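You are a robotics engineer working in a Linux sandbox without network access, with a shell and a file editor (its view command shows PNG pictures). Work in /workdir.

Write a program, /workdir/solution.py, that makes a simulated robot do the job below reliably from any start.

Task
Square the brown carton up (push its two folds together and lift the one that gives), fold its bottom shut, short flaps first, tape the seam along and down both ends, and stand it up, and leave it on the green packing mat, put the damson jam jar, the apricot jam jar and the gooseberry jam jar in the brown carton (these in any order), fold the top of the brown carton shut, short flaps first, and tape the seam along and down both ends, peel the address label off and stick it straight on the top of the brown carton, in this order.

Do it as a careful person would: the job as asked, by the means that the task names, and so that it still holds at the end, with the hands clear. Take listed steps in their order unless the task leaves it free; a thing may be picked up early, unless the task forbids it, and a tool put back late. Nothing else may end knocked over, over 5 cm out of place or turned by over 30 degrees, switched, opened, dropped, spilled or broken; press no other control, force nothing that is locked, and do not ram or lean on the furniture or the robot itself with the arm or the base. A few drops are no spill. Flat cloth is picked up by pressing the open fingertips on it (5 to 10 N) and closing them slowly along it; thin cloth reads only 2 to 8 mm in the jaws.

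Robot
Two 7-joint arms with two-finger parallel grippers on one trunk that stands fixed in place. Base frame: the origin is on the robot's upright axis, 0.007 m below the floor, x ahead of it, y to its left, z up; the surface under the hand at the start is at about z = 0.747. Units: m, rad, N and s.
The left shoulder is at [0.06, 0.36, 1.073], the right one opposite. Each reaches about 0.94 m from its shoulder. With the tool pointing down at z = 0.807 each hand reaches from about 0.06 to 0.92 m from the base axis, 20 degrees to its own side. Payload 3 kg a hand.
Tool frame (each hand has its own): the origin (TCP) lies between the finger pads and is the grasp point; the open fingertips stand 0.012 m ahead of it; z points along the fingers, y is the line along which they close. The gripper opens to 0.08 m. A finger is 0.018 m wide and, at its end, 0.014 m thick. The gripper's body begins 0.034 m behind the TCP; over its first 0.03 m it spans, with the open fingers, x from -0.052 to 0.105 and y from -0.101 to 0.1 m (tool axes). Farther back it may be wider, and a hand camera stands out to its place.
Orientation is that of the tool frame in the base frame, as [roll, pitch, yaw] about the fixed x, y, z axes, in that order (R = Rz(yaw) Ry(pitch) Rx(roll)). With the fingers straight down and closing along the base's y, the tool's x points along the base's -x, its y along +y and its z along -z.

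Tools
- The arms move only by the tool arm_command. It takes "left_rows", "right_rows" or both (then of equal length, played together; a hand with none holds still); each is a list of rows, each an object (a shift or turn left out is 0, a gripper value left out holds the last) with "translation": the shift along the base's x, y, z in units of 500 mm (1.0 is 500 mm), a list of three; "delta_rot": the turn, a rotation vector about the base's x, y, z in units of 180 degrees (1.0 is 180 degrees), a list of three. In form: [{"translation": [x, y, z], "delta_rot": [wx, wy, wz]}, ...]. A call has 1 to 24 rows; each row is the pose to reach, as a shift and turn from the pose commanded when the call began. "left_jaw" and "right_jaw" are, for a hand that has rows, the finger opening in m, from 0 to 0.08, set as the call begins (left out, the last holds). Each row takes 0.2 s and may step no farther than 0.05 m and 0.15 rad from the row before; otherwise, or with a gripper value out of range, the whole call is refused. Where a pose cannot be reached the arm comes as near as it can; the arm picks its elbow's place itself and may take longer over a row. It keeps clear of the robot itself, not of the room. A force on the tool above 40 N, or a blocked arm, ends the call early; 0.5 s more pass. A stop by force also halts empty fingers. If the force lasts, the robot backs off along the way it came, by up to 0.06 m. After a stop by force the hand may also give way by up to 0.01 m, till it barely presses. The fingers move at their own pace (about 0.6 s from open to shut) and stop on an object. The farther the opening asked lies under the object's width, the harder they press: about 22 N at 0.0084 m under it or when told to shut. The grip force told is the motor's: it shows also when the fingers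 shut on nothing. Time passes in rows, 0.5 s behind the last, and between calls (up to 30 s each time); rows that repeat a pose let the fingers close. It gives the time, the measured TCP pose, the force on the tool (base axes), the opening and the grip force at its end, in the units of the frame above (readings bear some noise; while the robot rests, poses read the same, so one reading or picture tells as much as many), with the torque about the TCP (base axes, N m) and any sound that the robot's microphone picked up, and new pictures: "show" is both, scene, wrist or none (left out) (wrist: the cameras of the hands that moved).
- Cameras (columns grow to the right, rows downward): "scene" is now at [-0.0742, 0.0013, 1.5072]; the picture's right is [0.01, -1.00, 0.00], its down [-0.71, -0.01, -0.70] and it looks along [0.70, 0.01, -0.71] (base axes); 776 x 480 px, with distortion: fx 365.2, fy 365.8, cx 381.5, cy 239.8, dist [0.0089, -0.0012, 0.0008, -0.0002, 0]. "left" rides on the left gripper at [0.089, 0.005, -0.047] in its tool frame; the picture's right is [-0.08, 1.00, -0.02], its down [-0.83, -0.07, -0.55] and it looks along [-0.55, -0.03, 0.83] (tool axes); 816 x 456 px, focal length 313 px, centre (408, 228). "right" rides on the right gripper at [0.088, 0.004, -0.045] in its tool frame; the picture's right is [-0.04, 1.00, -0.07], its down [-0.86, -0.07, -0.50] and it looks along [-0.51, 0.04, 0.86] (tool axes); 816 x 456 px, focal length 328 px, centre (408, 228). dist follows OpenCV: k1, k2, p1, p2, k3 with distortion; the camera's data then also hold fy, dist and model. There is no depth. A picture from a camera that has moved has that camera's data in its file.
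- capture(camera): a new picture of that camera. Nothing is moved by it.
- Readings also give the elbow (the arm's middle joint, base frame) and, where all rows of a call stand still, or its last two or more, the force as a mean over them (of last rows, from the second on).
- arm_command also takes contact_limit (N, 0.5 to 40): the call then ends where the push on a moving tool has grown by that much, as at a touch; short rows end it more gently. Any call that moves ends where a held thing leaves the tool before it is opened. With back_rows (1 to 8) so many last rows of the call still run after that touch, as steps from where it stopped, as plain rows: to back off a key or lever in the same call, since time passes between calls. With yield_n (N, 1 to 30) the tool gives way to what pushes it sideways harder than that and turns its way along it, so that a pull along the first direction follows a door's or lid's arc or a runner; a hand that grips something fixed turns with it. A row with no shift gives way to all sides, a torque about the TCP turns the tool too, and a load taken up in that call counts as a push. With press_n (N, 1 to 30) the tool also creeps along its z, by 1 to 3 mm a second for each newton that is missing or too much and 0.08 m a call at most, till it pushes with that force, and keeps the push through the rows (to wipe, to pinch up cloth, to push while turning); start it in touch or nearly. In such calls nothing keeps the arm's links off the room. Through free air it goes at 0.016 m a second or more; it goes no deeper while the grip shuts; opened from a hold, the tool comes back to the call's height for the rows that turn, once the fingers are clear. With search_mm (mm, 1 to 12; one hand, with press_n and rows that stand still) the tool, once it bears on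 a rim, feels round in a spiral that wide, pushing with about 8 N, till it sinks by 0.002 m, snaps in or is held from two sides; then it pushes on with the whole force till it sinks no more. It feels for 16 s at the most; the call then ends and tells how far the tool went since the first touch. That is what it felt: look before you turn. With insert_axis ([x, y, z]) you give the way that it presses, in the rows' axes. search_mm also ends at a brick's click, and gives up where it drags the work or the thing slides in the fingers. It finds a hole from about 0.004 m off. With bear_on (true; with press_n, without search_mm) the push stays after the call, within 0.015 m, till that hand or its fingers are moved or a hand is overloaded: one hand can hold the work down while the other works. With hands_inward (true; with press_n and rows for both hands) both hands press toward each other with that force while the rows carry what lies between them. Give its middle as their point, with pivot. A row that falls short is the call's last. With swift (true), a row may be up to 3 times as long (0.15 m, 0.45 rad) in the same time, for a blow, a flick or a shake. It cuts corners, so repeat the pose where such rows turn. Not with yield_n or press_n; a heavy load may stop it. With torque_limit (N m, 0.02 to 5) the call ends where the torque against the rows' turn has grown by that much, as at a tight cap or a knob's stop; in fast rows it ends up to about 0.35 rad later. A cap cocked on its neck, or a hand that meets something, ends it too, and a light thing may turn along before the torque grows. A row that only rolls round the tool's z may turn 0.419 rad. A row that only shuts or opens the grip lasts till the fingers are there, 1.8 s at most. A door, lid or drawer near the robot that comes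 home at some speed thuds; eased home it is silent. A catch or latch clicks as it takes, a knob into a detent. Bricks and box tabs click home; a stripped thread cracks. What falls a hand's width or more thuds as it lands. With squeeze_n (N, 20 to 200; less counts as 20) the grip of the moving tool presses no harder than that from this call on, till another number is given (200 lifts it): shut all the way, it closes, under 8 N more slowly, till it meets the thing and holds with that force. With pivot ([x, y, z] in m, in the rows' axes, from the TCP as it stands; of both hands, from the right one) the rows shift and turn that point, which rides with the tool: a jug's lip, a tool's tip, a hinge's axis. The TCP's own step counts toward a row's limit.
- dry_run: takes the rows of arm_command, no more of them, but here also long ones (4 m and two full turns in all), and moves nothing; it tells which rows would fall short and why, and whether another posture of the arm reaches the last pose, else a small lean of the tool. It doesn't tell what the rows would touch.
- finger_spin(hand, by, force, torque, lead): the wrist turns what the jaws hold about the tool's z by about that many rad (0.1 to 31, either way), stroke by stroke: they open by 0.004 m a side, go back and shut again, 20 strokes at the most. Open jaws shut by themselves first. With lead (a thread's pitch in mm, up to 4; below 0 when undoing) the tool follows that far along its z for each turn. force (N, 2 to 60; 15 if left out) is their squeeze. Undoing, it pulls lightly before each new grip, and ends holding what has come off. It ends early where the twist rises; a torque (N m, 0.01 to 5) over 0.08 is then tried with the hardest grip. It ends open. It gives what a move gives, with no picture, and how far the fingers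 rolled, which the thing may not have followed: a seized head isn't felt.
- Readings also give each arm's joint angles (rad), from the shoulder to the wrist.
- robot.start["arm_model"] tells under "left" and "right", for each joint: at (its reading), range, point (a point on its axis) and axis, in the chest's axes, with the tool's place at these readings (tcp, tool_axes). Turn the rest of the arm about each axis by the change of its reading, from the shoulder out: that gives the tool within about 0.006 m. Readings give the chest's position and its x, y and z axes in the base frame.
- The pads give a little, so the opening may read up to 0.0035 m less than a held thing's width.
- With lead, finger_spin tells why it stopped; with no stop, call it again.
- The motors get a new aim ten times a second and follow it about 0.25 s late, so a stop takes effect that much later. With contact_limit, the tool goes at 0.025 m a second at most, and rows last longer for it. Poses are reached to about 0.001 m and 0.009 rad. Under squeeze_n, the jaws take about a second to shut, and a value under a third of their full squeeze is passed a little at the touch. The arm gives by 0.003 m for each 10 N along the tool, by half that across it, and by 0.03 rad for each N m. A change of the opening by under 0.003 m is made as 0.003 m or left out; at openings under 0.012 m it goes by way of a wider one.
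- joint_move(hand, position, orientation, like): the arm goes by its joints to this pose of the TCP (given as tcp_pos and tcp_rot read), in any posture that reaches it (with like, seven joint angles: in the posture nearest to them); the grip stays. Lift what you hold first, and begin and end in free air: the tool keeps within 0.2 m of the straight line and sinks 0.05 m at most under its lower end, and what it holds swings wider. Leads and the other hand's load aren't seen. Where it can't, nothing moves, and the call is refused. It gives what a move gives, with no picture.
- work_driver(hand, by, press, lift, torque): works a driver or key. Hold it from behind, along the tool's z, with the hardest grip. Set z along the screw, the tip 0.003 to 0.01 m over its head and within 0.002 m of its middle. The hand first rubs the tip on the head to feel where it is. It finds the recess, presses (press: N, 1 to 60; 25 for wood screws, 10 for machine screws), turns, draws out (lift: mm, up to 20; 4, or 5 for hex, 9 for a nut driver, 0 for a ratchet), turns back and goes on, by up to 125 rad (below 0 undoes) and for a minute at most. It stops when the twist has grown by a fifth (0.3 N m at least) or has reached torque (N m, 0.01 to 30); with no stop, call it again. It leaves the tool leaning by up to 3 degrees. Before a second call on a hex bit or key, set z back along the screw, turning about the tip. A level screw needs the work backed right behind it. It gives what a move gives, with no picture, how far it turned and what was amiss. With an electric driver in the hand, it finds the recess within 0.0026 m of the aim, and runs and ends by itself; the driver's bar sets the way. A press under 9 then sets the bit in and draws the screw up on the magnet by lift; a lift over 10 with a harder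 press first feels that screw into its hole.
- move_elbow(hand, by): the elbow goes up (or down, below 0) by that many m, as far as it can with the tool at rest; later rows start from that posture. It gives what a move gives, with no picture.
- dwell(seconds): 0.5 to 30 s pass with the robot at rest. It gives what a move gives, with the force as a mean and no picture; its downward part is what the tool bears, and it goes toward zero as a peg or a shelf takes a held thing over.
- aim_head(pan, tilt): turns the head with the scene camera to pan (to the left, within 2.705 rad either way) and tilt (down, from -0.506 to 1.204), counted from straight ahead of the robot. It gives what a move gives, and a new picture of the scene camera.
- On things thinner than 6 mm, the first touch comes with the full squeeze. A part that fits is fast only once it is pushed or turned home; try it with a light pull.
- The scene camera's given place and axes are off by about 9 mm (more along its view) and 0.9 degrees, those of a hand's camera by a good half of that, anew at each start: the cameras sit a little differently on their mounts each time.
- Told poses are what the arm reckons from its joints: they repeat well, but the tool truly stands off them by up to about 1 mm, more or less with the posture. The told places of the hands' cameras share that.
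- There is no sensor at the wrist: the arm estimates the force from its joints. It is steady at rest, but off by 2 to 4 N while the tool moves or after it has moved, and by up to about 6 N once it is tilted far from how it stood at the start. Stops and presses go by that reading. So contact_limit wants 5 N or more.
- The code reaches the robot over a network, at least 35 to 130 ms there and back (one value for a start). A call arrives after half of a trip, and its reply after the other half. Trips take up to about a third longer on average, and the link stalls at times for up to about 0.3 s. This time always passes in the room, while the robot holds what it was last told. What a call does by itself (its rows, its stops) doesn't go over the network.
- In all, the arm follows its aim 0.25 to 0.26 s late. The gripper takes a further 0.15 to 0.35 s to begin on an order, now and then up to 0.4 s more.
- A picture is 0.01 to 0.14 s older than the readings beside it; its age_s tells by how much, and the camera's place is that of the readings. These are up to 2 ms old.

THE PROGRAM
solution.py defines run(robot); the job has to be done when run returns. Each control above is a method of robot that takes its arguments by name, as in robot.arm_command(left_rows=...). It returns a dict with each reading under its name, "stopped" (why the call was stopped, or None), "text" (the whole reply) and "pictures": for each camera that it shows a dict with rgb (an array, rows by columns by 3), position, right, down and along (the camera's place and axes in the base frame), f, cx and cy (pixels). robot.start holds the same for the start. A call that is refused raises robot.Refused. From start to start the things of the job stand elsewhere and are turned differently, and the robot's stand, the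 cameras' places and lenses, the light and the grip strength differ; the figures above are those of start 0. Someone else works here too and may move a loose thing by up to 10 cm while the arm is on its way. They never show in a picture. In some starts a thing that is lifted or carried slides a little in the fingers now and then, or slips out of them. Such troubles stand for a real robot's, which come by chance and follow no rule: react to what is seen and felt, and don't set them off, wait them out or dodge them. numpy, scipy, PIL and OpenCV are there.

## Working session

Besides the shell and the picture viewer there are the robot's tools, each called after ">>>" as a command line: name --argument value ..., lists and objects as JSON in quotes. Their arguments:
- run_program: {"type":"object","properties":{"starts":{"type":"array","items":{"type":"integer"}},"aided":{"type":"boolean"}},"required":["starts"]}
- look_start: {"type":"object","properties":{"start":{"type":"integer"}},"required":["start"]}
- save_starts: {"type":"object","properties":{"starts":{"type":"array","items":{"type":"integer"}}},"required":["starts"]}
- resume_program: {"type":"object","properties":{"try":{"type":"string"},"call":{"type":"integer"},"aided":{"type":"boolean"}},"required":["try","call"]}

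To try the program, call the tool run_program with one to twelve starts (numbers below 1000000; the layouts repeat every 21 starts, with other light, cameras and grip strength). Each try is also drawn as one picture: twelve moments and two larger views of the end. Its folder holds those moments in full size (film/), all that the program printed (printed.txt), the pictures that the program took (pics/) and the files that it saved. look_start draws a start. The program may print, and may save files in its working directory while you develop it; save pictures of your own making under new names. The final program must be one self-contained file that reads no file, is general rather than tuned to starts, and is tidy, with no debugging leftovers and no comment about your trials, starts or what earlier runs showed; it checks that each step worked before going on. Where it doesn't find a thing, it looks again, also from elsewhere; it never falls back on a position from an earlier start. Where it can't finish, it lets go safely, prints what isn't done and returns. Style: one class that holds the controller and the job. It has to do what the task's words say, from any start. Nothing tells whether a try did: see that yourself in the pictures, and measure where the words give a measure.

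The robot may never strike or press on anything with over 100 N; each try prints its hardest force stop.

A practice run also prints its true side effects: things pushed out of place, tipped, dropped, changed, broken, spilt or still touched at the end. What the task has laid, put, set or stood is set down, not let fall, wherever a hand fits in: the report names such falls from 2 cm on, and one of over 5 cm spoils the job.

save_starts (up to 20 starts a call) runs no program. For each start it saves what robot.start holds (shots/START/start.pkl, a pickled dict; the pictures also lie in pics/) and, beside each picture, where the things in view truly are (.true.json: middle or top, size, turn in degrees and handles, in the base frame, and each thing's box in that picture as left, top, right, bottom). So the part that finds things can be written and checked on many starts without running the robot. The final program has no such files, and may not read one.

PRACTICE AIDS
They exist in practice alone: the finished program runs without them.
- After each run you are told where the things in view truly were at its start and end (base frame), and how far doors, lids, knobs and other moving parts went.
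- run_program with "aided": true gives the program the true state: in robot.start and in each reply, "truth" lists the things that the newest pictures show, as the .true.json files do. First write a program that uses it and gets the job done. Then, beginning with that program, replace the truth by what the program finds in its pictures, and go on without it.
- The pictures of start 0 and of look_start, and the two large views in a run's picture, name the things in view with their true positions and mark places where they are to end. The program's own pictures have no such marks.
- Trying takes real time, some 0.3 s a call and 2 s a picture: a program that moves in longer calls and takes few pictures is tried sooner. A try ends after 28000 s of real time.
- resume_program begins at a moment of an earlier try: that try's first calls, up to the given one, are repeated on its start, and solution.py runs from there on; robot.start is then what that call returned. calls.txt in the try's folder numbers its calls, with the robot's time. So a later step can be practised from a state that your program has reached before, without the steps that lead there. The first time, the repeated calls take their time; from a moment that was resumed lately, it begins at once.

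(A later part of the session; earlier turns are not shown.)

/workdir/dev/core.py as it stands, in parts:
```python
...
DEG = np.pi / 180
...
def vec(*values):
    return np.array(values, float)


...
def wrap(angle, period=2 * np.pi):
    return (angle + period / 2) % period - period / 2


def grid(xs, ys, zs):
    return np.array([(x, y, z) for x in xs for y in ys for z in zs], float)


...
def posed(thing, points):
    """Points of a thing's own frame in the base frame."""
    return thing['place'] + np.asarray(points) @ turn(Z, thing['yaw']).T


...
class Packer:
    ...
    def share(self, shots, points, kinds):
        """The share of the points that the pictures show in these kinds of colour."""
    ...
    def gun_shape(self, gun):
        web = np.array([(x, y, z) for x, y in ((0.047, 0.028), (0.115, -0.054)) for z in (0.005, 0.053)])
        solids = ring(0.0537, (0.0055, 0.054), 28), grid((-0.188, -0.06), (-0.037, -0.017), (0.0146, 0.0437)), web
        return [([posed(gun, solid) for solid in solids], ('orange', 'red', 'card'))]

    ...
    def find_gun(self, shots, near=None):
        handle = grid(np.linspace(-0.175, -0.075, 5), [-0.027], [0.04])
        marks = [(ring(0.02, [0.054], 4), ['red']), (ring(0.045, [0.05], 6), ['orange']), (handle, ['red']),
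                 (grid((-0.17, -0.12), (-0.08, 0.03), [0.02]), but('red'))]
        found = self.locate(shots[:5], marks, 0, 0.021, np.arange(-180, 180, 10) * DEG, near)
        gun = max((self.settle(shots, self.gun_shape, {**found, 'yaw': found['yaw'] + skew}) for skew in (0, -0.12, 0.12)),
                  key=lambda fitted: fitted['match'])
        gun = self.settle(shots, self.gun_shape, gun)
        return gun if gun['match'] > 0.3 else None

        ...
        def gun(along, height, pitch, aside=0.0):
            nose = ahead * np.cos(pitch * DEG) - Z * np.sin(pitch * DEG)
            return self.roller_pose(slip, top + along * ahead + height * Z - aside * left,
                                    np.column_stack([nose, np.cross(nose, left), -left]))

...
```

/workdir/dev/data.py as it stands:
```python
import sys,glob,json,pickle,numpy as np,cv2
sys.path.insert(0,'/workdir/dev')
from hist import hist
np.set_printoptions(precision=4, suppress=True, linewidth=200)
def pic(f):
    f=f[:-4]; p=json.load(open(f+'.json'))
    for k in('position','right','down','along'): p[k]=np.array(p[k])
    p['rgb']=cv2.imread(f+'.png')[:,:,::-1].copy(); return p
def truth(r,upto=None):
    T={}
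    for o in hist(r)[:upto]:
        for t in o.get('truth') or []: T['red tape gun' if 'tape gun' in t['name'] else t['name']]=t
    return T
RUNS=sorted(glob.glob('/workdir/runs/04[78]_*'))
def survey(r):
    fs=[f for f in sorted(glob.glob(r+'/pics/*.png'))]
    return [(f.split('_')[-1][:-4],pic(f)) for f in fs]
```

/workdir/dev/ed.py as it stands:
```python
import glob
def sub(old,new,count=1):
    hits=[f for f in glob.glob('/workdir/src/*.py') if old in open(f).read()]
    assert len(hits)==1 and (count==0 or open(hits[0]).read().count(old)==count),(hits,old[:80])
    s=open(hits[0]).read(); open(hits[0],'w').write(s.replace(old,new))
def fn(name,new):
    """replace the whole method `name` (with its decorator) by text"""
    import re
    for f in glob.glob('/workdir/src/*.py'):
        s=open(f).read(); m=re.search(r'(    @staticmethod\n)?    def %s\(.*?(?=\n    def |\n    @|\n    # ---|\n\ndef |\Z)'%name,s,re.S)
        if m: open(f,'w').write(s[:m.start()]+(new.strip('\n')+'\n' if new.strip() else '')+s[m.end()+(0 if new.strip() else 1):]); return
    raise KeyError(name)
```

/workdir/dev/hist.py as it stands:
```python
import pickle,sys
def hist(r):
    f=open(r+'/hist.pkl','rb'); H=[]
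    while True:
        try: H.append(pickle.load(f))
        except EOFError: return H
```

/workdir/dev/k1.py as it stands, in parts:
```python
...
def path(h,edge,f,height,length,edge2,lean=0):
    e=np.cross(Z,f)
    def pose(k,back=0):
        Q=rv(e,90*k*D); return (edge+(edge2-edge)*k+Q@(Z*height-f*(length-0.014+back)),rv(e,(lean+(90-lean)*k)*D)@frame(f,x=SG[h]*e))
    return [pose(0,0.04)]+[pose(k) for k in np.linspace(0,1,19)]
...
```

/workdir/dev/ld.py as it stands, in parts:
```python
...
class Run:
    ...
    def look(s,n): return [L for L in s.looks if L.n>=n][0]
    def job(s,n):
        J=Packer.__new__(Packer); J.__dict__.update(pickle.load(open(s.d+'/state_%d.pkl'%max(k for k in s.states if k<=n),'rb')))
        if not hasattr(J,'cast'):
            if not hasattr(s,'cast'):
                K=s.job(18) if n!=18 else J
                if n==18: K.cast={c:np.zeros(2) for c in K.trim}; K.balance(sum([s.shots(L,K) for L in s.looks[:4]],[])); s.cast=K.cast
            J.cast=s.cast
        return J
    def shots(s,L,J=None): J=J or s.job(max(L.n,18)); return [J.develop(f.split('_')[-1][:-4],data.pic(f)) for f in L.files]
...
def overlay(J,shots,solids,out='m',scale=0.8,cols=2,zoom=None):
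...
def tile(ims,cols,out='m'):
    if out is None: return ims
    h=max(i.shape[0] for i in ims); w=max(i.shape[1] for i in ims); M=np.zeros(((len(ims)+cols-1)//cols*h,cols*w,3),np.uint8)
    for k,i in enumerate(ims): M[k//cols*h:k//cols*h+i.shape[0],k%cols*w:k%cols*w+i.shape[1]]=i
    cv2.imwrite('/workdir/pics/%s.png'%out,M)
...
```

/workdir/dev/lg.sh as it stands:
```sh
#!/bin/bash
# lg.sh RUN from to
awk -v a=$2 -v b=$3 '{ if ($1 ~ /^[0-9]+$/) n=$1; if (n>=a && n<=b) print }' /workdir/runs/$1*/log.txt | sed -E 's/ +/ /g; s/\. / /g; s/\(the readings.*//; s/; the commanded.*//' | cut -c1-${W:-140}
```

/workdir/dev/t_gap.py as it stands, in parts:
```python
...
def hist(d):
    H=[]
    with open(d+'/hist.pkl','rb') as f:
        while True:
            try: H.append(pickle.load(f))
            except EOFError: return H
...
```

```bash
cd /workdir/dev && export OMP_NUM_THREADS=1; for r in 115 120; do grep -E "^ +(gun|mat)|homed tape" ../runs/069_start$r/log.txt; done; ./lg.sh 069_start115 182 204 | cut -c1-150; ./lg.sh 069_start115 462 482 | cut -c1-150;  ./lg.sh 069_start120 186 206 | cut -c1-150; ./lg.sh 069_start120 386 412 | cut -c1-170; ./lg.sh 069_start120 19 64 | grep -E "homed|grasp|lift_jar|!" | cut -c1-150
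```

```text
    mat [ 0.731 -0.18   0.743] -6.5 0.62
    gun [ 0.747 -0.556  0.743] 36.1 0.70
   homed tape gun [ 0.747 -0.557  0.742] 26.4 0.51 []
   homed tape gun [ 0.745 -0.558  0.742] 40.3 0.80 []
   homed tape gun [ 0.747 -0.557  0.742] 16.5 0.52 []
   homed tape gun [ 0.749 -0.555  0.742] 31.5 0.80 []
    mat [ 0.758 -0.055  0.74 ] -5.3 0.50
    gun [ 0.882 -0.44   0.74 ] 3.6 0.78
   homed tape gun [ 0.882 -0.439  0.739] -6.1 0.47 []
   homed tape gun [ 0.894 -0.441  0.739] 3.9 0.58 []
183 == inspect inverted [ 0.676 -0.183 0.861] yaw 2.1 ang 89.5 [53 90 53 90 1 0 0 0.] match 0.82
183 #### STEP 3 tape its bottom
184 t304 swing<hover:260 R[ 0.666 -0.649 0.932] F[-1 0 1] w0.0799 
185 t305 hover<home_in:1078 R[ 0.681 -0.638 0.872] F[1 0 1] w0.0799 
186 t306 wait<look:212 L[0.656 0.056 1.081] F[ 0 1 -1] w0.0799 R[ 0.681 -0.638 0.872] F[1 0 0] w0.0799 
 homed tape gun [ 0.747 -0.557 0.742] 26.4 0.51 []
189 t308 take_gun<act:1082 R[ 0.687 -0.617 0.801] F[0 0 4] w0.0500 
190 t310 take_gun<act:1083 R[ 0.696 -0.621 0.796] F[1 0 0] w0.0500 ! stopped in row 6 (right hand): the force on the tool passed its limit a
190 !! SNAG stopped in row 6 (right hand): the force on the tool passed its limit at 45 N 
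191 t311 grip<let_go:204 L[0.656 0.056 1.082] F[ 0 2 -1] w0.0799 
192 t312 let_go<tape:280 L[0.656 0.062 1.101] F[-1 2 -2] w0.0799 
193 t313 grip<let_go:204 R[ 0.696 -0.621 0.799] F[1 1 2] w0.0639 
194 t317 let_go<tape:280 R[ 0.69 -0.623 1.024] F[1 1 1] w0.0639 
195 t318 swing<hover:260 R[ 0.653 -0.634 0.931] F[1 0 2] w0.0639 
196 t319 hover<home_in:1078 R[ 0.668 -0.627 0.871] F[0 0 0] w0.0799 
197 t320 wait<look:212 L[0.656 0.062 1.101] F[-1 1 -1] w0.0799 R[ 0.668 -0.627 0.871] F[0 0 0] w0.0799 
 homed tape gun [ 0.745 -0.558 0.742] 40.3 0.80 []
200 t323 take_gun<act:1082 R[ 0.701 -0.629 0.8 ] F[1 1 1] w0.0500 
201 t325 take_gun<act:1083 R[ 0.708 -0.624 0.771] F[0 0 0] w0.0500 
202 t327 grip<grasp:204 R[ 0.708 -0.624 0.771] F[0 0 0] w0.0221 
203 t328 take_gun<act:1085 R[ 0.708 -0.624 0.79 ] F[ 0 0 -4] w0.0221 
204 t331 take_gun<act:1086 R[ 0.674 -0.653 0.921] F[-1 0 -4] w0.0221 
462 t777 swing<hover:260 R[ 0.653 -0.634 0.93 ] F[0 1 1] w0.0799 
463 t779 hover<home_in:1078 R[ 0.668 -0.626 0.871] F[0 0 0] w0.0799 
464 t780 wait<look:212 L[0.684 0.058 1.082] F[-1 1 -1] w0.0796 R[ 0.668 -0.626 0.871] F[0 0 0] w0.0799 
 homed tape gun [ 0.747 -0.557 0.742] 16.5 0.52 []
467 t782 take_gun<act:1082 R[ 0.678 -0.606 0.801] F[-1 0 2] w0.0500 
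468 t784 take_gun<act:1083 R[ 0.687 -0.61 0.8 ] F[1 2 5] w0.0496 ! stopped in row 6 (right hand): the force on the tool passed its limit at 
468 !! SNAG stopped in row 6 (right hand): the force on the tool passed its limit at 44 N 
469 t785 grip<let_go:204 L[0.683 0.058 1.082] F[-1 1 -2] w0.0796 
470 t786 let_go<tape:280 L[0.683 0.064 1.101] F[ 0 1 -2] w0.0796 
471 t788 grip<let_go:204 R[ 0.687 -0.61 0.8 ] F[-1 1 1] w0.0639 
472 t792 let_go<tape:280 R[ 0.681 -0.61 1.018] F[1 1 0] w0.0639 
473 t794 swing<hover:260 R[ 0.641 -0.617 0.931] F[-1 -1 2] w0.0639 
474 t795 hover<home_in:1078 R[ 0.658 -0.612 0.871] F[0 1 2] w0.0799 
475 t796 wait<look:212 L[0.683 0.064 1.101] F[ 0 1 -1] w0.0796 R[ 0.658 -0.611 0.871] F[0 1 0] w0.0799 
 homed tape gun [ 0.749 -0.555 0.742] 31.5 0.80 []
478 t799 take_gun<act:1082 R[ 0.696 -0.619 0.801] F[0 0 1] w0.0500 
479 t801 take_gun<act:1083 R[ 0.704 -0.614 0.771] F[-1 0 2] w0.0500 
480 t802 grip<grasp:204 R[ 0.704 -0.615 0.771] F[-1 0 1] w0.0221 
481 t804 take_gun<act:1085 R[ 0.704 -0.614 0.791] F[ 0 1 -3] w0.0221 
482 t806 take_gun<act:1086 R[ 0.665 -0.638 0.92 ] F[ 0 0 -5] w0.0221 
186 == inspect inverted [ 0.675 -0.104 0.858] yaw 2.1 ang 89.1 [53 90 53 86 0 0 -0 1.] match 0.77
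186 #### STEP 3 tape its bottom
187 t296 swing<hover:260 R[ 0.766 -0.474 0.929] F[1 2 0] w0.0801 
188 t296 hover<home_in:1078 R[ 0.783 -0.473 0.869] F[-1 1 0] w0.0801 
189 t298 wait<look:212 L[0.655 0.136 1.079] F[ 2 1 -1] w0.0801 R[ 0.783 -0.473 0.868] F[1 1 0] w0.0801 
 homed tape gun [ 0.882 -0.439 0.739] -6.1 0.47 []
192 t300 take_gun<act:1082 R[ 0.8 -0.457 0.799] F[ 1 -1 1] w0.0502 
193 t302 take_gun<act:1083 R[ 0.812 -0.459 0.798] F[2 2 5] w0.0499 ! stopped in row 6 (right hand): the force on the tool passed its limit a
193 !! SNAG stopped in row 6 (right hand): the force on the tool passed its limit at 46 N 
194 t302 grip<let_go:204 L[0.655 0.136 1.079] F[1 1 0] w0.0801 
195 t304 let_go<tape:280 L[0.655 0.141 1.099] F[ 1 0 -1] w0.0801 
196 t305 grip<let_go:204 R[ 0.812 -0.459 0.798] F[ 2 2 -1] w0.0638 
197 t309 let_go<tape:280 R[ 0.805 -0.458 1.016] F[ 1 2 -2] w0.0638 
198 t310 swing<hover:260 R[ 0.761 -0.453 0.929] F[2 0 1] w0.0638 
199 t311 hover<home_in:1078 R[ 0.779 -0.455 0.868] F[1 1 0] w0.0799 
200 t312 wait<look:212 L[0.655 0.141 1.099] F[ 2 -1 -1] w0.0801 R[ 0.779 -0.455 0.868] F[1 2 0] w0.0799 
203 t314 home_in<home_in:681 R[ 0.778 -0.455 0.929] F[2 0 0] w0.0799 
204 t315 swing<hover:260 R[ 0.778 -0.475 0.928] F[2 0 1] w0.0799 
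205 t316 hover<home_in:1078 R[ 0.795 -0.474 0.869] F[0 0 1] w0.0799 
206 t317 wait<look:212 L[0.655 0.141 1.099] F[ 1 0 -1] w0.0801 R[ 0.795 -0.474 0.869] F[1 0 0] w0.0799 
 homed tape gun [ 0.894 -0.441 0.739] 3.9 0.58 []
388 == inspect upright [ 0.722 -0.105 0.789] yaw -4.3 ang 89.6 [ 89 90 89 90 -60 1 -60 -61.] match 0.81
389 t611 swing<hover:260 R[ 0.631 -0.66 0.962] F[3 2 1] w0.0796 
390 t612 hover<home_in:812 R[ 0.632 -0.66 0.853] F[1 1 0] w0.0616 
391 t614 wait<look:212 L[0.699 0.135 1.079] F[2 1 0] w0.0801 R[ 0.632 -0.66 0.852] F[ 2 2 -1] w0.0616 
 homed apricot jar [ 0.63 -0.66 0.801] 0.0 0.81 []
394 t616 lift_jar<load_jar:816 R[ 0.63 -0.66 0.802] F[2 1 1] w0.0616 
395 t618 grip<grasp:204 R[ 0.63 -0.66 0.802] F[2 0 0] w0.0405 
396 t619 lift_jar<load_jar:818 R[ 0.63 -0.66 0.833] F[ 4 1 -1] w0.0405 
397 t621 lift_jar<load_jar:819 R[ 0.63 -0.66 0.903] F[2 0 0] w0.0306 ! stopped in row 4 (right hand): the held thing left the tool
397 !! SNAG stopped in row 4 (right hand): the held thing left the tool
398 t621 grip<let_go:204 L[0.699 0.135 1.079] F[ 2 0 -1] w0.0801 ~ heard: crash 
399 t622 let_go<fill:280 L[0.699 0.14 1.099] F[ 0 0 -1] w0.0801 
400 t624 grip<let_go:204 R[ 0.63 -0.66 0.903] F[3 0 1] w0.0141 
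401 t626 let_go<fill:280 R[ 0.631 -0.66 1.019] F[ 2 -1 0] w0.0141 
402 t630 jar_is_in<fill:1250 R[ 0.722 -0.084 0.969] F[ 2 -1 1] w0.0141 
403 t631 wait<look:212 L[0.699 0.14 1.099] F[2 1 0] w0.0801 R[ 0.722 -0.084 0.969] F[1 0 0] w0.0141 
405 t632 swing<stand_by:260 L[0.699 0.134 1.079] F[ 2 1 -2] w0.0801 
406 t636 swing<stand_by:260 R[ 0.7 -0.345 1.08 ] F[2 0 2] w0.0141 
407 t637 inspect<inspect:699 L[0.699 0.135 1.079] F[ 0 0 -3] w0.0801 R[ 0.699 -0.345 1.079] F[ 1 1 -1] w0.0801 
408 t638 wait<look:212 L[0.699 0.135 1.079] F[ 0 0 -3] w0.0801 R[ 0.699 -0.345 1.079] F[ 1 1 -1] w0.0801 
411 == inspect upright [ 0.722 -0.105 0.789] yaw -4.3 ang 89.6 [ 89 90 89 90 -61 1 -60 -61.] match 0.81
412 t642 swing<hover:260 R[ 0.63 -0.661 0.962] F[3 1 1] w0.0801 
 homed apricot jar [ 0.607 -0.381 0.8 ] 0.0 0.93 []
24 t37 lift_jar<park_jar:816 R[ 0.607 -0.381 0.798] F[ 1 1 -1] w0.0620 
25 t39 grip<grasp:204 R[ 0.607 -0.381 0.798] F[ 1 1 -2] w0.0407 
26 t40 lift_jar<park_jar:818 R[ 0.606 -0.381 0.829] F[ 1 0 -4] w0.0407 
27 t42 lift_jar<park_jar:819 R[ 0.606 -0.381 0.899] F[ 3 1 -2] w0.0407 
 homed damson jar [ 0.607 -0.363 0.798] 0.0 0.80 []
43 t62 lift_jar<park_jar:816 R[ 0.607 -0.363 0.799] F[ 0 -1 0] w0.0616 
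44 t63 grip<grasp:204 R[ 0.607 -0.364 0.799] F[ 0 -1 1] w0.0407 
45 t65 lift_jar<park_jar:818 R[ 0.607 -0.363 0.829] F[ 1 0 -2] w0.0407 
46 t66 lift_jar<park_jar:819 R[ 0.607 -0.364 0.899] F[ 1 1 -3] w0.0405 
 homed gooseberry jar [ 0.79 -0.273 0.8 ] 0.0 0.81 []
56 t81 lift_jar<park_jar:816 R[ 0.789 -0.272 0.799] F[0 1 1] w0.0625 
57 t83 grip<grasp:204 R[ 0.789 -0.272 0.799] F[0 0 0] w0.0407 
58 t84 lift_jar<park_jar:818 R[ 0.79 -0.273 0.829] F[ 0 2 -2] w0.0407 
59 t86 lift_jar<park_jar:819 R[ 0.789 -0.273 0.899] F[ 1 0 -4] w0.0407 
```

```bash
cd /workdir/dev && export OMP_NUM_THREADS=1 && grep -l "left the tool" ../runs/*/log.txt; for f in $(grep -l "left the tool" ../runs/0[3-6][0-9]_*/log.txt); do echo $f; grep -B2 -A4 "left the tool" $f | grep -v SNAG | sed -E 's/ +/ /g' | cut -c1-170 | head -8; done; ls ../runs/069_start120 | grep -v state_; ls ../runs/069_start120/film; sed -n 395,402p ../runs/069_start120/calls.txt; python3 - <<'E'
from ld import *
R=Run('069_start120')
for o in R.H:
    if o['n'] in(397,398): print(o['t'],o['text'][-500:])
ims=[]
for n,cam in((392,0),(392,1),(409,0),(415,0)):
    J=R.job(n); sh=R.shots(R.look(n),J)[cam]
    ims+=overlay(J,[sh],[],out=None,scale=1.2,zoom=(vec(.63,-.66,.76),420,300))
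tile(ims,2)
E
```

```text
../runs/039_start0/log.txt
../runs/049_start8/log.txt
../runs/050_start0/log.txt
../runs/050_start20/log.txt
../runs/064_start71/log.txt
../runs/064_start76/log.txt
../runs/067_start93/log.txt
../runs/069_start120/log.txt
../runs/039_start0/log.txt
 box [ 0.6674 -0.058 0.7969] l [-1. 0.07 -0. ] a [-0. 0. 1.] res 0.001
16 jar r [ 0.502 -0.508 0.81 ] e [-0.6 0.4 0.2] F [1.8, 0.9, 0.1] w 0.0406 22.3 q [-0.5 0.3 0.1 2.5 -0.1 0.4 -1.8]
 ! 17 stopped in row 5 (right hand): the held thing left the tool; the commanded pose is now the measured one
17 over r [ 0.503 -0.508 0.943] e [0. 0. 0.] F [1.9, 0.6, -0.5] w 0.0 15.7 q [-0.5 -0. 0.2 2.5 0. 0.7 -1.9]
21 low r [ 0.606 -0.045 0.828] e [0.1 0. 0.2] F [1.5, 0.3, 1.3] w 0.0 16.0 q [ 0.3 0.6 0.2 1.9 -0.2 0.7 0.7]
22 A bt=-74.8 bw=92.4 ft=-60.6 lb=93.5 lt=-61.2 lw=87.6 rt=-0.3
 box [0.7726 0.0202 0.8 ] l [-0.66 0.75 0. ] a [-0.03 -0.03 1. ] res 0.002
../runs/049_start8/log.txt
50 t71 lift_jar<park_jar:694 R[ 0.835 -0.315 0.792] F[-1 -1 0] w0.0622 
51 t73 grip<grasp:186 R[ 0.836 -0.315 0.793] F[ 0 -1 0] w0.0424 
52 t75 lift_jar<park_jar:696 R[ 0.835 -0.315 0.822] F[-1 -1 -1] w0.0324 ! stopped in row 5 (right hand): the held thing left the tool; the commanded pose is now the measu
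53 t75 grip<let_go:186 L[0.64 0.24 1.08] F[0 0 1] w0.0800 
54 t77 let_go<make_room:262 L[0.64 0.245 1.099] F[-2 0 0] w0.0800 
55 t78 grip<let_go:186 R[ 0.835 -0.315 0.822] F[-1 0 -1] w0.0139 
56 t81 let_go<make_room:262 R[ 0.833 -0.315 1.013] F[ 0 -1 -1] w0.0139 
../runs/050_start0/log.txt
195 t314 grip<grasp:193 R[ 0.789 -0.451 0.776] F[2 0 1] w0.0220 
196 t315 take_gun<act:1013 R[ 0.789 -0.451 0.796] F[ 0 -1 -4] w0.0220 
197 t317 take_gun<act:1014 R[ 0.759 -0.444 0.89 ] F[ 1 -1 2] w0.0000 ! stopped in row 8 (right hand): the held thing left the tool; the commanded pose is now the measured
198 t318 grip<let_go:193 L[0.656 0.179 1.087] F[-1 0 1] w0.0800 
199 t319 let_go<tape:269 L[0.656 0.184 1.107] F[0 0 0] w0.0800 
200 t320 grip<let_go:193 R[ 0.759 -0.444 0.89 ] F[2 0 1] w0.0139 
201 t323 let_go<tape:269 R[ 0.753 -0.443 1.027] F[0 0 0] w0.0139 
../runs/050_start20/log.txt
290 t517 grip<grasp:193 R[ 0.663 -0.338 0.776] F[1 0 3] w0.0220 
291 t519 take_gun<act:1013 R[ 0.663 -0.338 0.796] F[ 1 -1 -4] w0.0220 
292 t520 take_gun<act:1014 R[ 0.648 -0.329 0.847] F[ 1 -2 0] w0.0000 ! stopped in row 5 (right hand): the held thing left the tool; the commanded pose is now the measured
293 t521 grip<let_go:193 L[0.657 0.184 1.087] F[-1 -1 -1] w0.0799 
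294 t522 let_go<tape:269 L[0.657 0.189 1.107] F[ 0 -1 0] w0.0799 
295 t523 grip<let_go:193 R[ 0.648 -0.329 0.847] F[ 1 -2 0] w0.0140 
296 t527 let_go<tape:269 R[ 0.643 -0.325 1.027] F[ 1 -1 1] w0.0140 
../runs/064_start71/log.txt
208 t320 grip<grasp:203 R[ 0.643 -0.503 0.759] F[0 0 3] w0.0221 
209 t322 take_gun<act:1067 R[ 0.642 -0.503 0.779] F[ 0 0 -4] w0.0221 
210 t323 take_gun<act:1068 R[ 0.625 -0.506 0.83 ] F[ 3 -2 1] w0.0000 ! stopped in row 4 (right hand): the held thing left the tool; the commanded pose is now the measured
211 t325 grip<let_go:203 L[0.651 0.179 1.07 ] F[ 2 -1 0] w0.0800 
212 t326 let_go<tape:279 L[0.651 0.184 1.09 ] F[ 0 -1 1] w0.0800 
213 t327 grip<let_go:203 R[ 0.625 -0.505 0.83 ] F[ 1 -2 1] w0.0140 
214 t330 let_go<tape:279 R[ 0.619 -0.506 1.011] F[ 2 -1 1] w0.0140 
../runs/064_start76/log.txt
391 t636 lift_jar<load_jar:804 R[ 0.756 -0.627 0.804] F[1 0 1] w0.0617 
392 t638 grip<grasp:203 R[ 0.756 -0.627 0.804] F[1 0 0] w0.0430 
393 t640 lift_jar<load_jar:806 R[ 0.757 -0.627 0.835] F[1 0 0] w0.0330 ! stopped in row 5 (right hand): the held thing left the tool; the commanded pose is now the measur
394 t641 grip<let_go:203 L[0.696 0.149 1.081] F[0 0 0] w0.0797 
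395 t642 let_go<fill:279 L[0.697 0.154 1.1 ] F[ 0 0 -3] w0.0797 
396 t643 grip<let_go:203 R[ 0.757 -0.627 0.835] F[1 0 0] w0.0139 
397 t647 let_go<fill:279 R[ 0.757 -0.627 1.022] F[1 0 0] w0.0139 
../runs/067_start93/log.txt
24 t35 lift_jar<park_jar:808 R[ 0.545 -0.325 0.798] F[ 1 -1 -1] w0.0621 
25 t37 grip<grasp:204 R[ 0.545 -0.325 0.798] F[ 1 -1 -1] w0.0428 
26 t38 lift_jar<park_jar:810 R[ 0.545 -0.325 0.823] F[ 1 -1 0] w0.0057 ! stopped in row 5 (right hand): the held thing left the tool; the commanded pose is now the measur
27 t39 grip<let_go:204 L[0.64 0.24 1.08] F[-2 -1 2] w0.0800 
28 t40 let_go<make_room:280 L[0.64 0.245 1.099] F[ 0 -1 0] w0.0800 
29 t41 grip<let_go:204 R[ 0.545 -0.325 0.823] F[ 1 -1 0] w0.0140 
30 t44 let_go<make_room:280 R[ 0.545 -0.325 1.02 ] F[ 1 -2 -1] w0.0140 
../runs/069_start120/log.txt
395 t618 grip<grasp:204 R[ 0.63 -0.66 0.802] F[2 0 0] w0.0405 
396 t619 lift_jar<load_jar:818 R[ 0.63 -0.66 0.833] F[ 4 1 -1] w0.0405 
397 t621 lift_jar<load_jar:819 R[ 0.63 -0.66 0.903] F[2 0 0] w0.0306 ! stopped in row 4 (right hand): the held thing left the tool; the commanded pose is now the measured
398 t621 grip<let_go:204 L[0.699 0.135 1.079] F[ 2 0 -1] w0.0801 ~ heard: crash 
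399 t622 let_go<fill:280 L[0.699 0.14 1.099] F[ 0 0 -1] w0.0801 
400 t624 grip<let_go:204 R[ 0.63 -0.66 0.903] F[3 0 1] w0.0141 
401 t626 let_go<fill:280 R[ 0.631 -0.66 1.019] F[ 2 -1 0] w0.0141 
calls.txt
film
film.png
hist.pkl
log.txt
pics
printed.txt
solution.py
00_0s.png
01_66s.png
02_101s.png
03_179s.png
04_261s.png
05_357s.png
06_435s.png
07_499s.png
08_540s.png
09_614s.png
10_658s.png
11_723s.png
395 617.8 s arm_command
396 619.3 s arm_command
397 620.6 s arm_command
398 621.4 s arm_command
399 622.5 s arm_command
400 623.7 s arm_command
401 626.1 s arm_command
402 629.6 s arm_command
620.6 .0306
right_gripper_force: 0.1
right_joint angles: [-0.485, 0.487, 0.002, 1.841, -0.005, 0.813, 0.005]
right_elbow: [0.255, -0.463, 1.3142]
right joints allow a turn about the tool's z of: [2.618, -4.189]
chest position: [-0.0, 0.0001, 1.0731]
chest axes: [[1.0, 0.0001, 0.0001], [-0.0001, 1.0, -0.0001], [-0.0001, 0.0001, 1.0]]
head pan, tilt: [-0.124, 0.74]
stops so far: 1, the hardest at 46 N
stopped in row 4 (right hand): the held thing left the tool; the commanded pose is now the measured one
621.4 rist_force: [2.7, -0.2, 1.5]
right_mean force: [2.45, 0.19, 0.71]
right_moment: [0.0, 0.43, 0.01]
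right_grip_width: 0.0
right_gripper_force: 15.7
right_joint angles: [-0.485, 0.487, 0.002, 1.84, -0.005, 0.817, 0.005]
right_elbow: [0.255, -0.463, 1.3142]
left joints allow a turn about the tool's z of: [2.793, -3.491]
chest position: [0.0001, 0.0, 1.0731]
chest axes: [[1.0, 0.0, 0.0], [0.0, 1.0, 0.0], [0.0, 0.0, 1.0]]
head pan, tilt: [-0.124, 0.74]
heard: crash
stops so far: 1, the hardest at 46 N
```

View /workdir/pics/m.png

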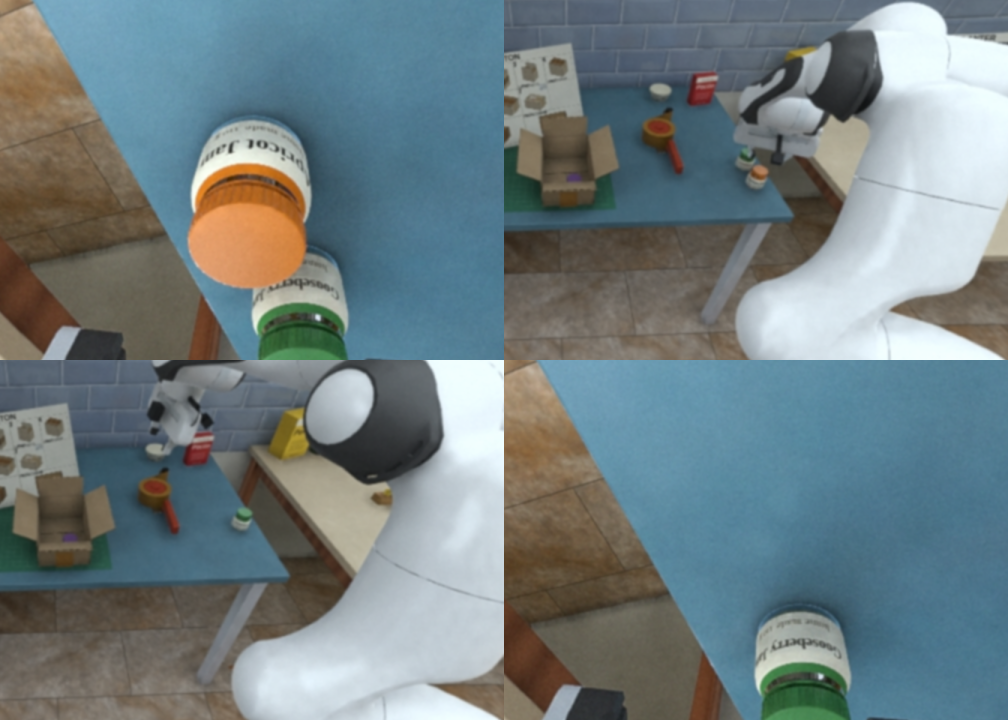

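```bash
cd /workdir/dev && export OMP_NUM_THREADS=1 && cat t_slip.py | head -30; cat > _a.py <<'E'
from ld import *
for d in sorted(glob.glob('/workdir/runs/06[4789]_*')+glob.glob('/workdir/runs/059_*')):
    H=[o for o in hist(d) if 'right_tcp_pos' in o]; out=[]
    for i,o in enumerate(H):
        if o['who'].startswith(('grip<park_jar','grip<load_jar')):
            j=i-1
            while not H[j]['who'].startswith('grip<grasp'): j-=1
            w=[h['right_grip_width'] for h in H[j:i]]
            out.append('%s%3.0f%s'%(o['who'][5],H[i-1]['right_wrist_force'][2]-H[i-2]['right_wrist_force'][2],'(w%.1f)'%(np.ptp(w)*1000) if np.ptp(w)>0.0005 else ''))
            g=H[j]['right_gripper_force'],w[0]
    if out: print(os.path.basename(d),'grip %.0f w %.4f'%g,*out, 'SLIP' if any('left the tool' in o['text'] for o in H) else '')
E
python3 _a.py
```

```text
from ld import *
for g in sys.argv[1:]:
  for d in sorted(glob.glob('/workdir/runs/'+g)):
    R=Run(d); out=[]
    for L in [L for L in R.looks if L.who=='gauge_gun' and 'red tape gun' in L.T]:
        J=R.job(L.n); J.reply=L.reply; P,A=J.pose('right'); o,h=J.hold_of_gun()
        out.append((((vec(*L.T['red tape gun']['centre'])-P)@A-o)@h*1000+(36.6,9.8,-29)).round().astype(int))
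    print(R.name,*out)
059_start64 grip 42 w 0.0399 p -0 p  0 p  0 l  2 l  2 l  2 
059_start65 grip 35 w 0.0421 p  0 p  1 p  0 
059_start66 grip 23 w 0.0405 p  1 p  2 p  2 l  2 l  3 l  1 
059_start67 grip 39 w 0.0421 p  1 p  0 p  1 l  0 l  1 l  1 
059_start69 grip 26 w 0.0414 p  0 p  3 p  2 l  2 l  3 l  0 
059_start70 grip 35 w 0.0426 p  1 p  0 p  1 l  3 l  1 l  0 
059_start72 grip 34 w 0.0423 p  1 p -2 p  2 l  1 l  1 
059_start73 grip 44 w 0.0402 p  1 p  1 p  1 l  3 l  1 l  2 
064_start68 grip 42 w 0.0420 p  1 p -1 p  0 
064_start71 grip 32 w 0.0421 p  1 p -0 p -2 l  2 l  1 l  3 SLIP
064_start74 grip 32 w 0.0408 p -0 p  1 p  1 l  1 l  2 l  1 
064_start75 grip 38 w 0.0398 p  2 p -1 p  2 l  1 l  3 l -2 
064_start76 grip 44 w 0.0428 p  0 p  1 p -0 l  1 l  5 l  1 SLIP
064_start77 grip 28 w 0.0402 p  4 p  0 p  2 l  3 l  3 l  2 
064_start78 grip 39 w 0.0403 p -2 p  0 p  0 l  0 l  2 l -0 
064_start79 grip 41 w 0.0412 p  1 p -0 p  1 l  1 l  2 l  1 
064_start80 grip 26 w 0.0401 p  3 p  1 p  0 l  2 l  2 l  1 
064_start81 grip 20 w 0.0430 p -1 p  2 p  1 l  1 l  1 l  1 
064_start82 grip 40 w 0.0401 p  0 p  1 p  1 l  2 l  1 l  1 
064_start83 grip 31 w 0.0410 p  0 p  1 p  3 l  0 l  1 l  1 
067_start84 grip 23 w 0.0407 p  2 p  1 p  3 l 10 l  4 l  4 
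067_start85 grip 38 w 0.0398 p  0 p  1 p  1 l  3(w0.5) l  1 l 11 
067_start86 grip 33 w 0.0424 p -0 p  2 p  1 l  1 l  1 l  1 
067_start87 grip 43 w 0.0406 p  2 p  2 p  2 l  3 l  3 l  1 
067_start88 grip 35 w 0.0422 p  0 p  2 p  3 l  3 l  2 l  0 
067_start89 grip 35 w 0.0413 p  1 p  1 p  4 l  3 l  2 l  0 
067_start90 grip 44 w 0.0414 p -1 p -0 p  0 l  3 l  1 l  4 
067_start91 grip 33 w 0.0429 p  0 p  0 p -1 l  3 l -0 l  2 
067_start92 grip 30 w 0.0421 p  2 p  0 p  1 l  2 l  0 l  2 
067_start93 grip 27 w 0.0428 p  0 p -0 p -1 l  3 l  2 l  2 SLIP
067_start94 grip 26 w 0.0403 p -1 p  0 p  1 l  2 l  2 l  1 
067_start95 grip 23 w 0.0408 p  0 p -0 p -0 l  0 l  0 l  2 
068_start100 grip 32 w 0.0413 p -2 p  1 p -1 l  5 l  0 l  1 
068_start101 grip 25 w 0.0400 p  1 p  2 p  1 
068_start102 grip 24 w 0.0429 p  2 p  0 p  0 l  3 l -0 l  0 
068_start103 grip 39 w 0.0402 p -0 p -1 p  4 l  2 l  1 l -1 
068_start104 grip 26 w 0.0409 p  4 p  2 p  0 l  3 l  3 l  1 
068_start106 grip 28 w 0.0403 p  2 p  8 p  3 
068_start112 grip 35 w 0.0429 p  0 p  1 p -1 l  2 l  3 l  3 
068_start68 grip 41 w 0.0412 p -1 p  2 p  1 l  2 l  0 l  1 
068_start96 grip 43 w 0.0401 p  2 p  0 p  0 
068_start97 grip 33 w 0.0430 p  3 p  1 p  2 
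068_start98 grip 31 w 0.0404 p  1 p  1 p -0 
068_start99 grip 24 w 0.0406 p  1 p  1 p -0 
069_start105 grip 26 w 0.0405 p -0 p -1 p  0 l  2 l  2 l  2 
069_start107 grip 41 w 0.0423 p  2 p  3 p -0 l  3 l -0 l  2 
069_start110 grip 22 w 0.0413 p  0 p -1 p  4 l  2 l  3 l  2 
069_start115 grip 24 w 0.0405 p  1 p -0 p -0 l  2 l  0 l  2 
069_start117 grip 39 w 0.0400 p  1 p  2 p  4 l  1 l  3 l  4 
069_start118 grip 28 w 0.0430 p -0 p  0 p  0 l  2 l  7 l  0 
069_start119 grip 21 w 0.0403 p -0 p  1 p 11 l  1 l  0 l  3 
069_start120 grip 22 w 0.0407 p -2 p  6 p -2 l  2 SLIP
069_start122 grip 33 w 0.0398 p -1 p -2 p  1 l  3 l  3 l  0 
069_start124 grip 27 w 0.0404 p  2 p -0 p  0 l  2 l -0 l  1 
069_start127 grip 36 w 0.0400 p  1 p  0 p -0 l  8(w0.5) l  1 l  2 
069_start133 grip 25 w 0.0428 p  1 p  6 p  3 l  4 l  1 l  1 
```

```bash
cd /workdir/dev && export OMP_NUM_THREADS=1; cat t_gun.py; cat > _a.py <<'E'
from ld import *
ims=[]
for r,n in(('069_start115',188),('069_start115',466),('069_start120',191),('069_start120',208)):
    R=Run(r); J=R.job(n); sh=R.shots(R.look(n),J); s=J.settle; M=[]; lo=J.locate
    def settle(*a): o=s(*a); M.append('%.0f>%.1f:%.2f'%(a[2]['yaw']/DEG,o['yaw']/DEG,o['match'])); return o
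    J.settle=settle; g=J.find_gun(sh,near=J.gun['place']); print(r,n,'prior %.1f'%(J.gun['yaw']/DEG),M, 'score %.2f'%g['score'],'from prior',J.settle(sh,J.gun_shape,J.gun) and M[-1])
    ims+=overlay(J,sh[:1],J.gun_shape(g)[0][0],out=None,scale=0.6)
tile(ims,2)
E
python3 _a.py
```

```text
from ld import *
def truegun(L,J):
    t=[t for n,t in L.T.items() if 'tape' in n and 'centre' in t and 'yaw' in t]
    if not t: return
    t=t[0]; y=t['yaw']*DEG; return dict(yaw=y,place=vec(*t['centre'][:2],J.table)+turn(Z,y)@vec(0.0366,0.0098,0))
if __name__=='__main__':
 for g in sys.argv[1:]:
  for d in sorted(glob.glob('/workdir/runs/'+g)):
    R=Run(d); row=[]
    for L in R.looks:
        if L.who!='home_in' or not (L.n==193 and '69' in d or any('take_gun' in o['who'] for o in R.H if L.n<o['n']<=L.n+1)): continue
        J=R.job(L.n); sh=R.shots(L,J); T=truegun(L,J) or J.gun
        res=[]
        for off,dy in ((0*X,0),(0.07*X,0.5),(vec(-0.03,0.05,0),-0.3)):
            J.gun={**T,'yaw':T['yaw']+dy}
            G=J.find_gun(sh,T['place']+off)
            res.append('None' if not G else '%.0fmm %.1f m%.2f'%(1000*np.linalg.norm(G['place']-T['place']),wrap(G['yaw']-T['yaw'])/DEG,G['match']))
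        row.append('%d: %s;'%(L.n,' | '.join(res)))
    print(R.name,*row)
069_start115 188 prior 36.1 ['34>34.8:0.45', '27>26.4:0.51', '41>38.0:0.40', '26>26.4:0.51', '36>36.2:0.52'] score 0.81 from prior 36>36.2:0.52
069_start115 466 prior 26.4 ['24>24.6:0.45', '17>16.5:0.52', '31>28.0:0.40', '17>16.5:0.52', '26>26.4:0.59'] score 0.81 from prior 26>26.4:0.59
069_start120 191 prior 3.6 ['4>3.7:0.45', '-3>-6.1:0.47', '11>5.3:0.40', '-6>-6.1:0.47', '4>3.6:0.57'] score 0.54 from prior 4>3.6:0.57
069_start120 208 prior 3.6 ['4>3.9:0.58', '-3>-6.0:0.47', '11>5.0:0.42', '4>3.9:0.58', '4>3.8:0.57'] score 0.48 from prior 4>3.8:0.57
```

View /workdir/pics/m.png

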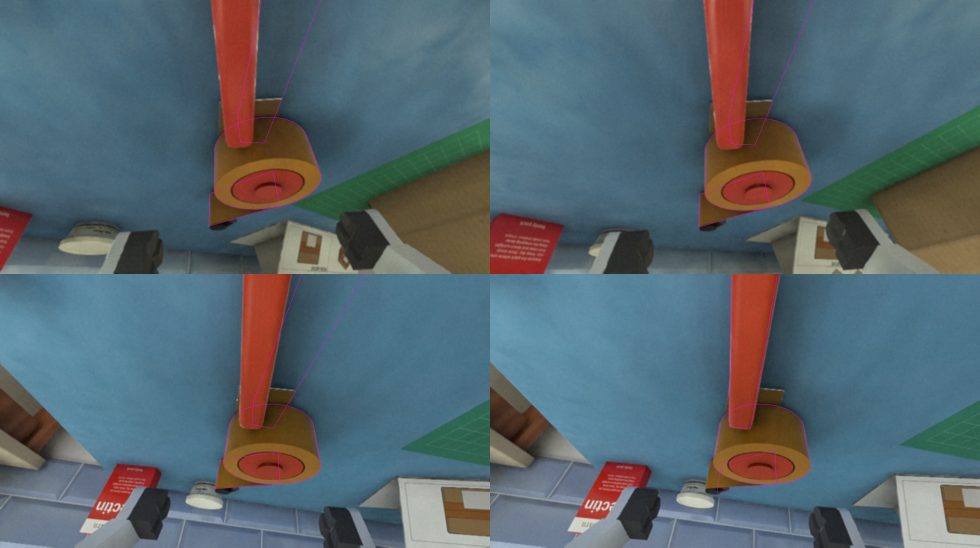

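```bash
cd /workdir/dev && export OMP_NUM_THREADS=1 && cat > _e.py <<'E'
from ed import *
sub('''        gun = max((self.settle(shots, self.gun_shape, {**found, 'yaw': found['yaw'] + skew}) for skew in (0, -0.12, 0.12)),
                  key=lambda fitted: fitted['match'])
''','''        gun = max((self.settle(shots, self.gun_shape, {**found, 'yaw': found['yaw'] + skew}) for skew in (0, -0.12, 0.12)),
                  key=lambda fitted: fitted['match'] * self.share(shots, posed(fitted, handle), ['red']) ** 2)
''')
sub("handle = grid(np.linspace(-0.175, -0.075, 5), [-0.027], [0.04])","handle = grid(np.linspace(-0.175, -0.075, 5), (-0.033, -0.021), [0.04])")
E
python3 _e.py; cat > t_gun2.py <<'E'
from ld import *
from multiprocessing import Pool
def one(d):
    R=Run(d); row=[]
    Ls=[L for L in R.looks if L.who=='home_in' and any('take_gun' in o['who'] for o in R.H if L.n<o['n']<=L.n+1)]
    J=R.job(18); sh=sum([R.shots(L,J) for L in R.looks[:4]],[]); G=J.find_gun(sh); T=J.gun
    f=lambda G,T:'None' if not G else '%2.0fmm %4.1f m%.2f r%.2f|'%(1000*np.linalg.norm(G['place']-T['place']),wrap(G['yaw']-T['yaw'])/DEG,G['match'],J.share(sh,posed(G,grid(np.linspace(-0.175, -0.075, 5), (-0.033, -0.021), [0.04])),['red']))
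    row.append(f(G,T))
    for L in Ls:
        J=R.job(L.n); sh=R.shots(L,J); row.append(f(J.find_gun(sh,J.gun['place']),T))
    return R.name[:3]+R.name[9:]+' '+' '.join(row)
for r in Pool(2).imap(one,sorted(sum([glob.glob('/workdir/runs/'+g) for g in sys.argv[1:]],[]))): print(r)
E
time python3 t_gun2.py '06[789]_*'
```

```text
06784  0mm -0.0 m0.69 r0.98|  1mm  0.1 m0.58 r0.95|  1mm  0.3 m0.59 r0.95|
06785  0mm  0.0 m0.69 r0.89|  1mm  0.3 m0.47 r0.95|  1mm  0.4 m0.48 r0.95|
06786  0mm  0.0 m0.70 r0.98|  2mm  0.4 m0.59 r0.95|  2mm  0.6 m0.59 r0.95|
06787  0mm  0.0 m0.75 r0.95|  2mm  0.2 m0.63 r0.95|  1mm  0.3 m0.64 r0.95|
06788  0mm  0.0 m0.69 r0.95|  2mm  0.2 m0.57 r0.95|  2mm  0.2 m0.56 r0.95|
06789  0mm  0.0 m0.67 r0.99|  2mm  0.1 m0.59 r0.95|  2mm  0.2 m0.60 r0.95|
06790  0mm -0.0 m0.73 r0.98|  2mm  0.2 m0.65 r0.95|  1mm  0.2 m0.64 r0.95|
06791  0mm  0.0 m0.68 r0.94|  2mm -0.0 m0.58 r0.95|  2mm  0.2 m0.58 r0.95|
06792  0mm  0.0 m0.73 r0.98|  1mm  0.1 m0.60 r0.95|  0mm  0.0 m0.62 r0.95|
06793  0mm  0.0 m0.65 r0.89|  1mm  0.1 m0.66 r0.84|  1mm  0.4 m0.65 r0.90|
06794  0mm  0.0 m0.68 r0.81|  1mm  0.2 m0.61 r0.74|  2mm  0.6 m0.61 r0.68|
06795  0mm  0.0 m0.72 r0.98|  1mm  0.1 m0.60 r0.95|  1mm  0.4 m0.60 r0.95|
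068100  0mm  0.0 m0.49 r0.81|  1mm  0.2 m0.60 r0.95|  1mm  0.4 m0.56 r0.95|
068101  0mm  0.0 m0.65 r0.82|  1mm -0.2 m0.54 r0.95|
068102  0mm  0.0 m0.76 r0.98|  1mm  0.3 m0.55 r0.95|  2mm  0.5 m0.55 r0.95|
068103  0mm -0.0 m0.68 r0.97|  1mm  0.2 m0.59 r0.95|  1mm  0.3 m0.60 r0.95|
068104  0mm  0.0 m0.69 r0.98|  3mm  0.0 m0.61 r0.95|  2mm  0.0 m0.57 r0.95|  3mm  0.0 m0.52 r0.95|
068106  0mm  0.0 m0.68 r0.93|  3mm  0.2 m0.50 r0.95|
068112  0mm -0.0 m0.54 r0.75|  2mm -0.1 m0.57 r0.95|  3mm  0.1 m0.59 r0.95|
06868  0mm -0.0 m0.63 r0.98|  2mm  0.2 m0.59 r0.95|  2mm  0.5 m0.59 r0.95|
06896  0mm  0.0 m0.65 r0.93|  2mm  0.5 m0.55 r0.95|
06897  0mm -0.0 m0.72 r0.90|  2mm -0.1 m0.63 r0.95|
06898  0mm -0.0 m0.72 r0.98|  3mm -0.1 m0.64 r0.95|
06899  0mm  0.0 m0.76 r0.96|  1mm  0.3 m0.53 r0.95|
069105  0mm  0.0 m0.76 r0.96|  2mm  0.3 m0.63 r0.95|  3mm  0.4 m0.59 r0.95|
069107  0mm  0.0 m0.74 r0.98|  2mm  0.5 m0.56 r0.89|  2mm  0.8 m0.55 r0.89|
069110  0mm  0.0 m0.65 r0.97|  2mm  0.2 m0.58 r0.95|  1mm  0.3 m0.59 r0.95|
069115  0mm  0.0 m0.70 r0.84|  2mm  0.3 m0.59 r0.79|  3mm  4.2 m0.80 r0.90|  2mm -9.8 m0.58 r0.74|  3mm -4.7 m0.80 r0.81|
069117  0mm  0.0 m0.77 r0.98|  2mm  0.2 m0.60 r0.94|  2mm  0.3 m0.59 r0.95|
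069118  0mm -0.0 m0.74 r0.94|  2mm -0.1 m0.59 r0.95|  1mm -0.4 m0.60 r0.95|
069119  0mm  0.0 m0.66 r0.92|  2mm -0.1 m0.52 r0.84|  3mm -0.5 m0.54 r0.89|
069120  0mm  0.0 m0.78 r0.96|  1mm  0.1 m0.45 r0.90| 12mm  0.3 m0.58 r0.95|
069122  0mm  0.0 m0.72 r0.98|  3mm  0.3 m0.52 r0.95|  3mm  0.3 m0.51 r0.95|
069124  0mm -0.0 m0.67 r0.98|  1mm  0.1 m0.66 r0.95|  1mm  0.3 m0.66 r0.95|
069127  0mm  0.0 m0.75 r0.98|  0mm  0.1 m0.53 r0.95|  1mm  0.2 m0.56 r0.95|
069133  0mm  0.0 m0.68 r0.94|  2mm  0.2 m0.65 r0.95|  2mm  0.3 m0.64 r0.95|
real	0m49.689s
user	1m33.878s
sys	0m2.960s
```

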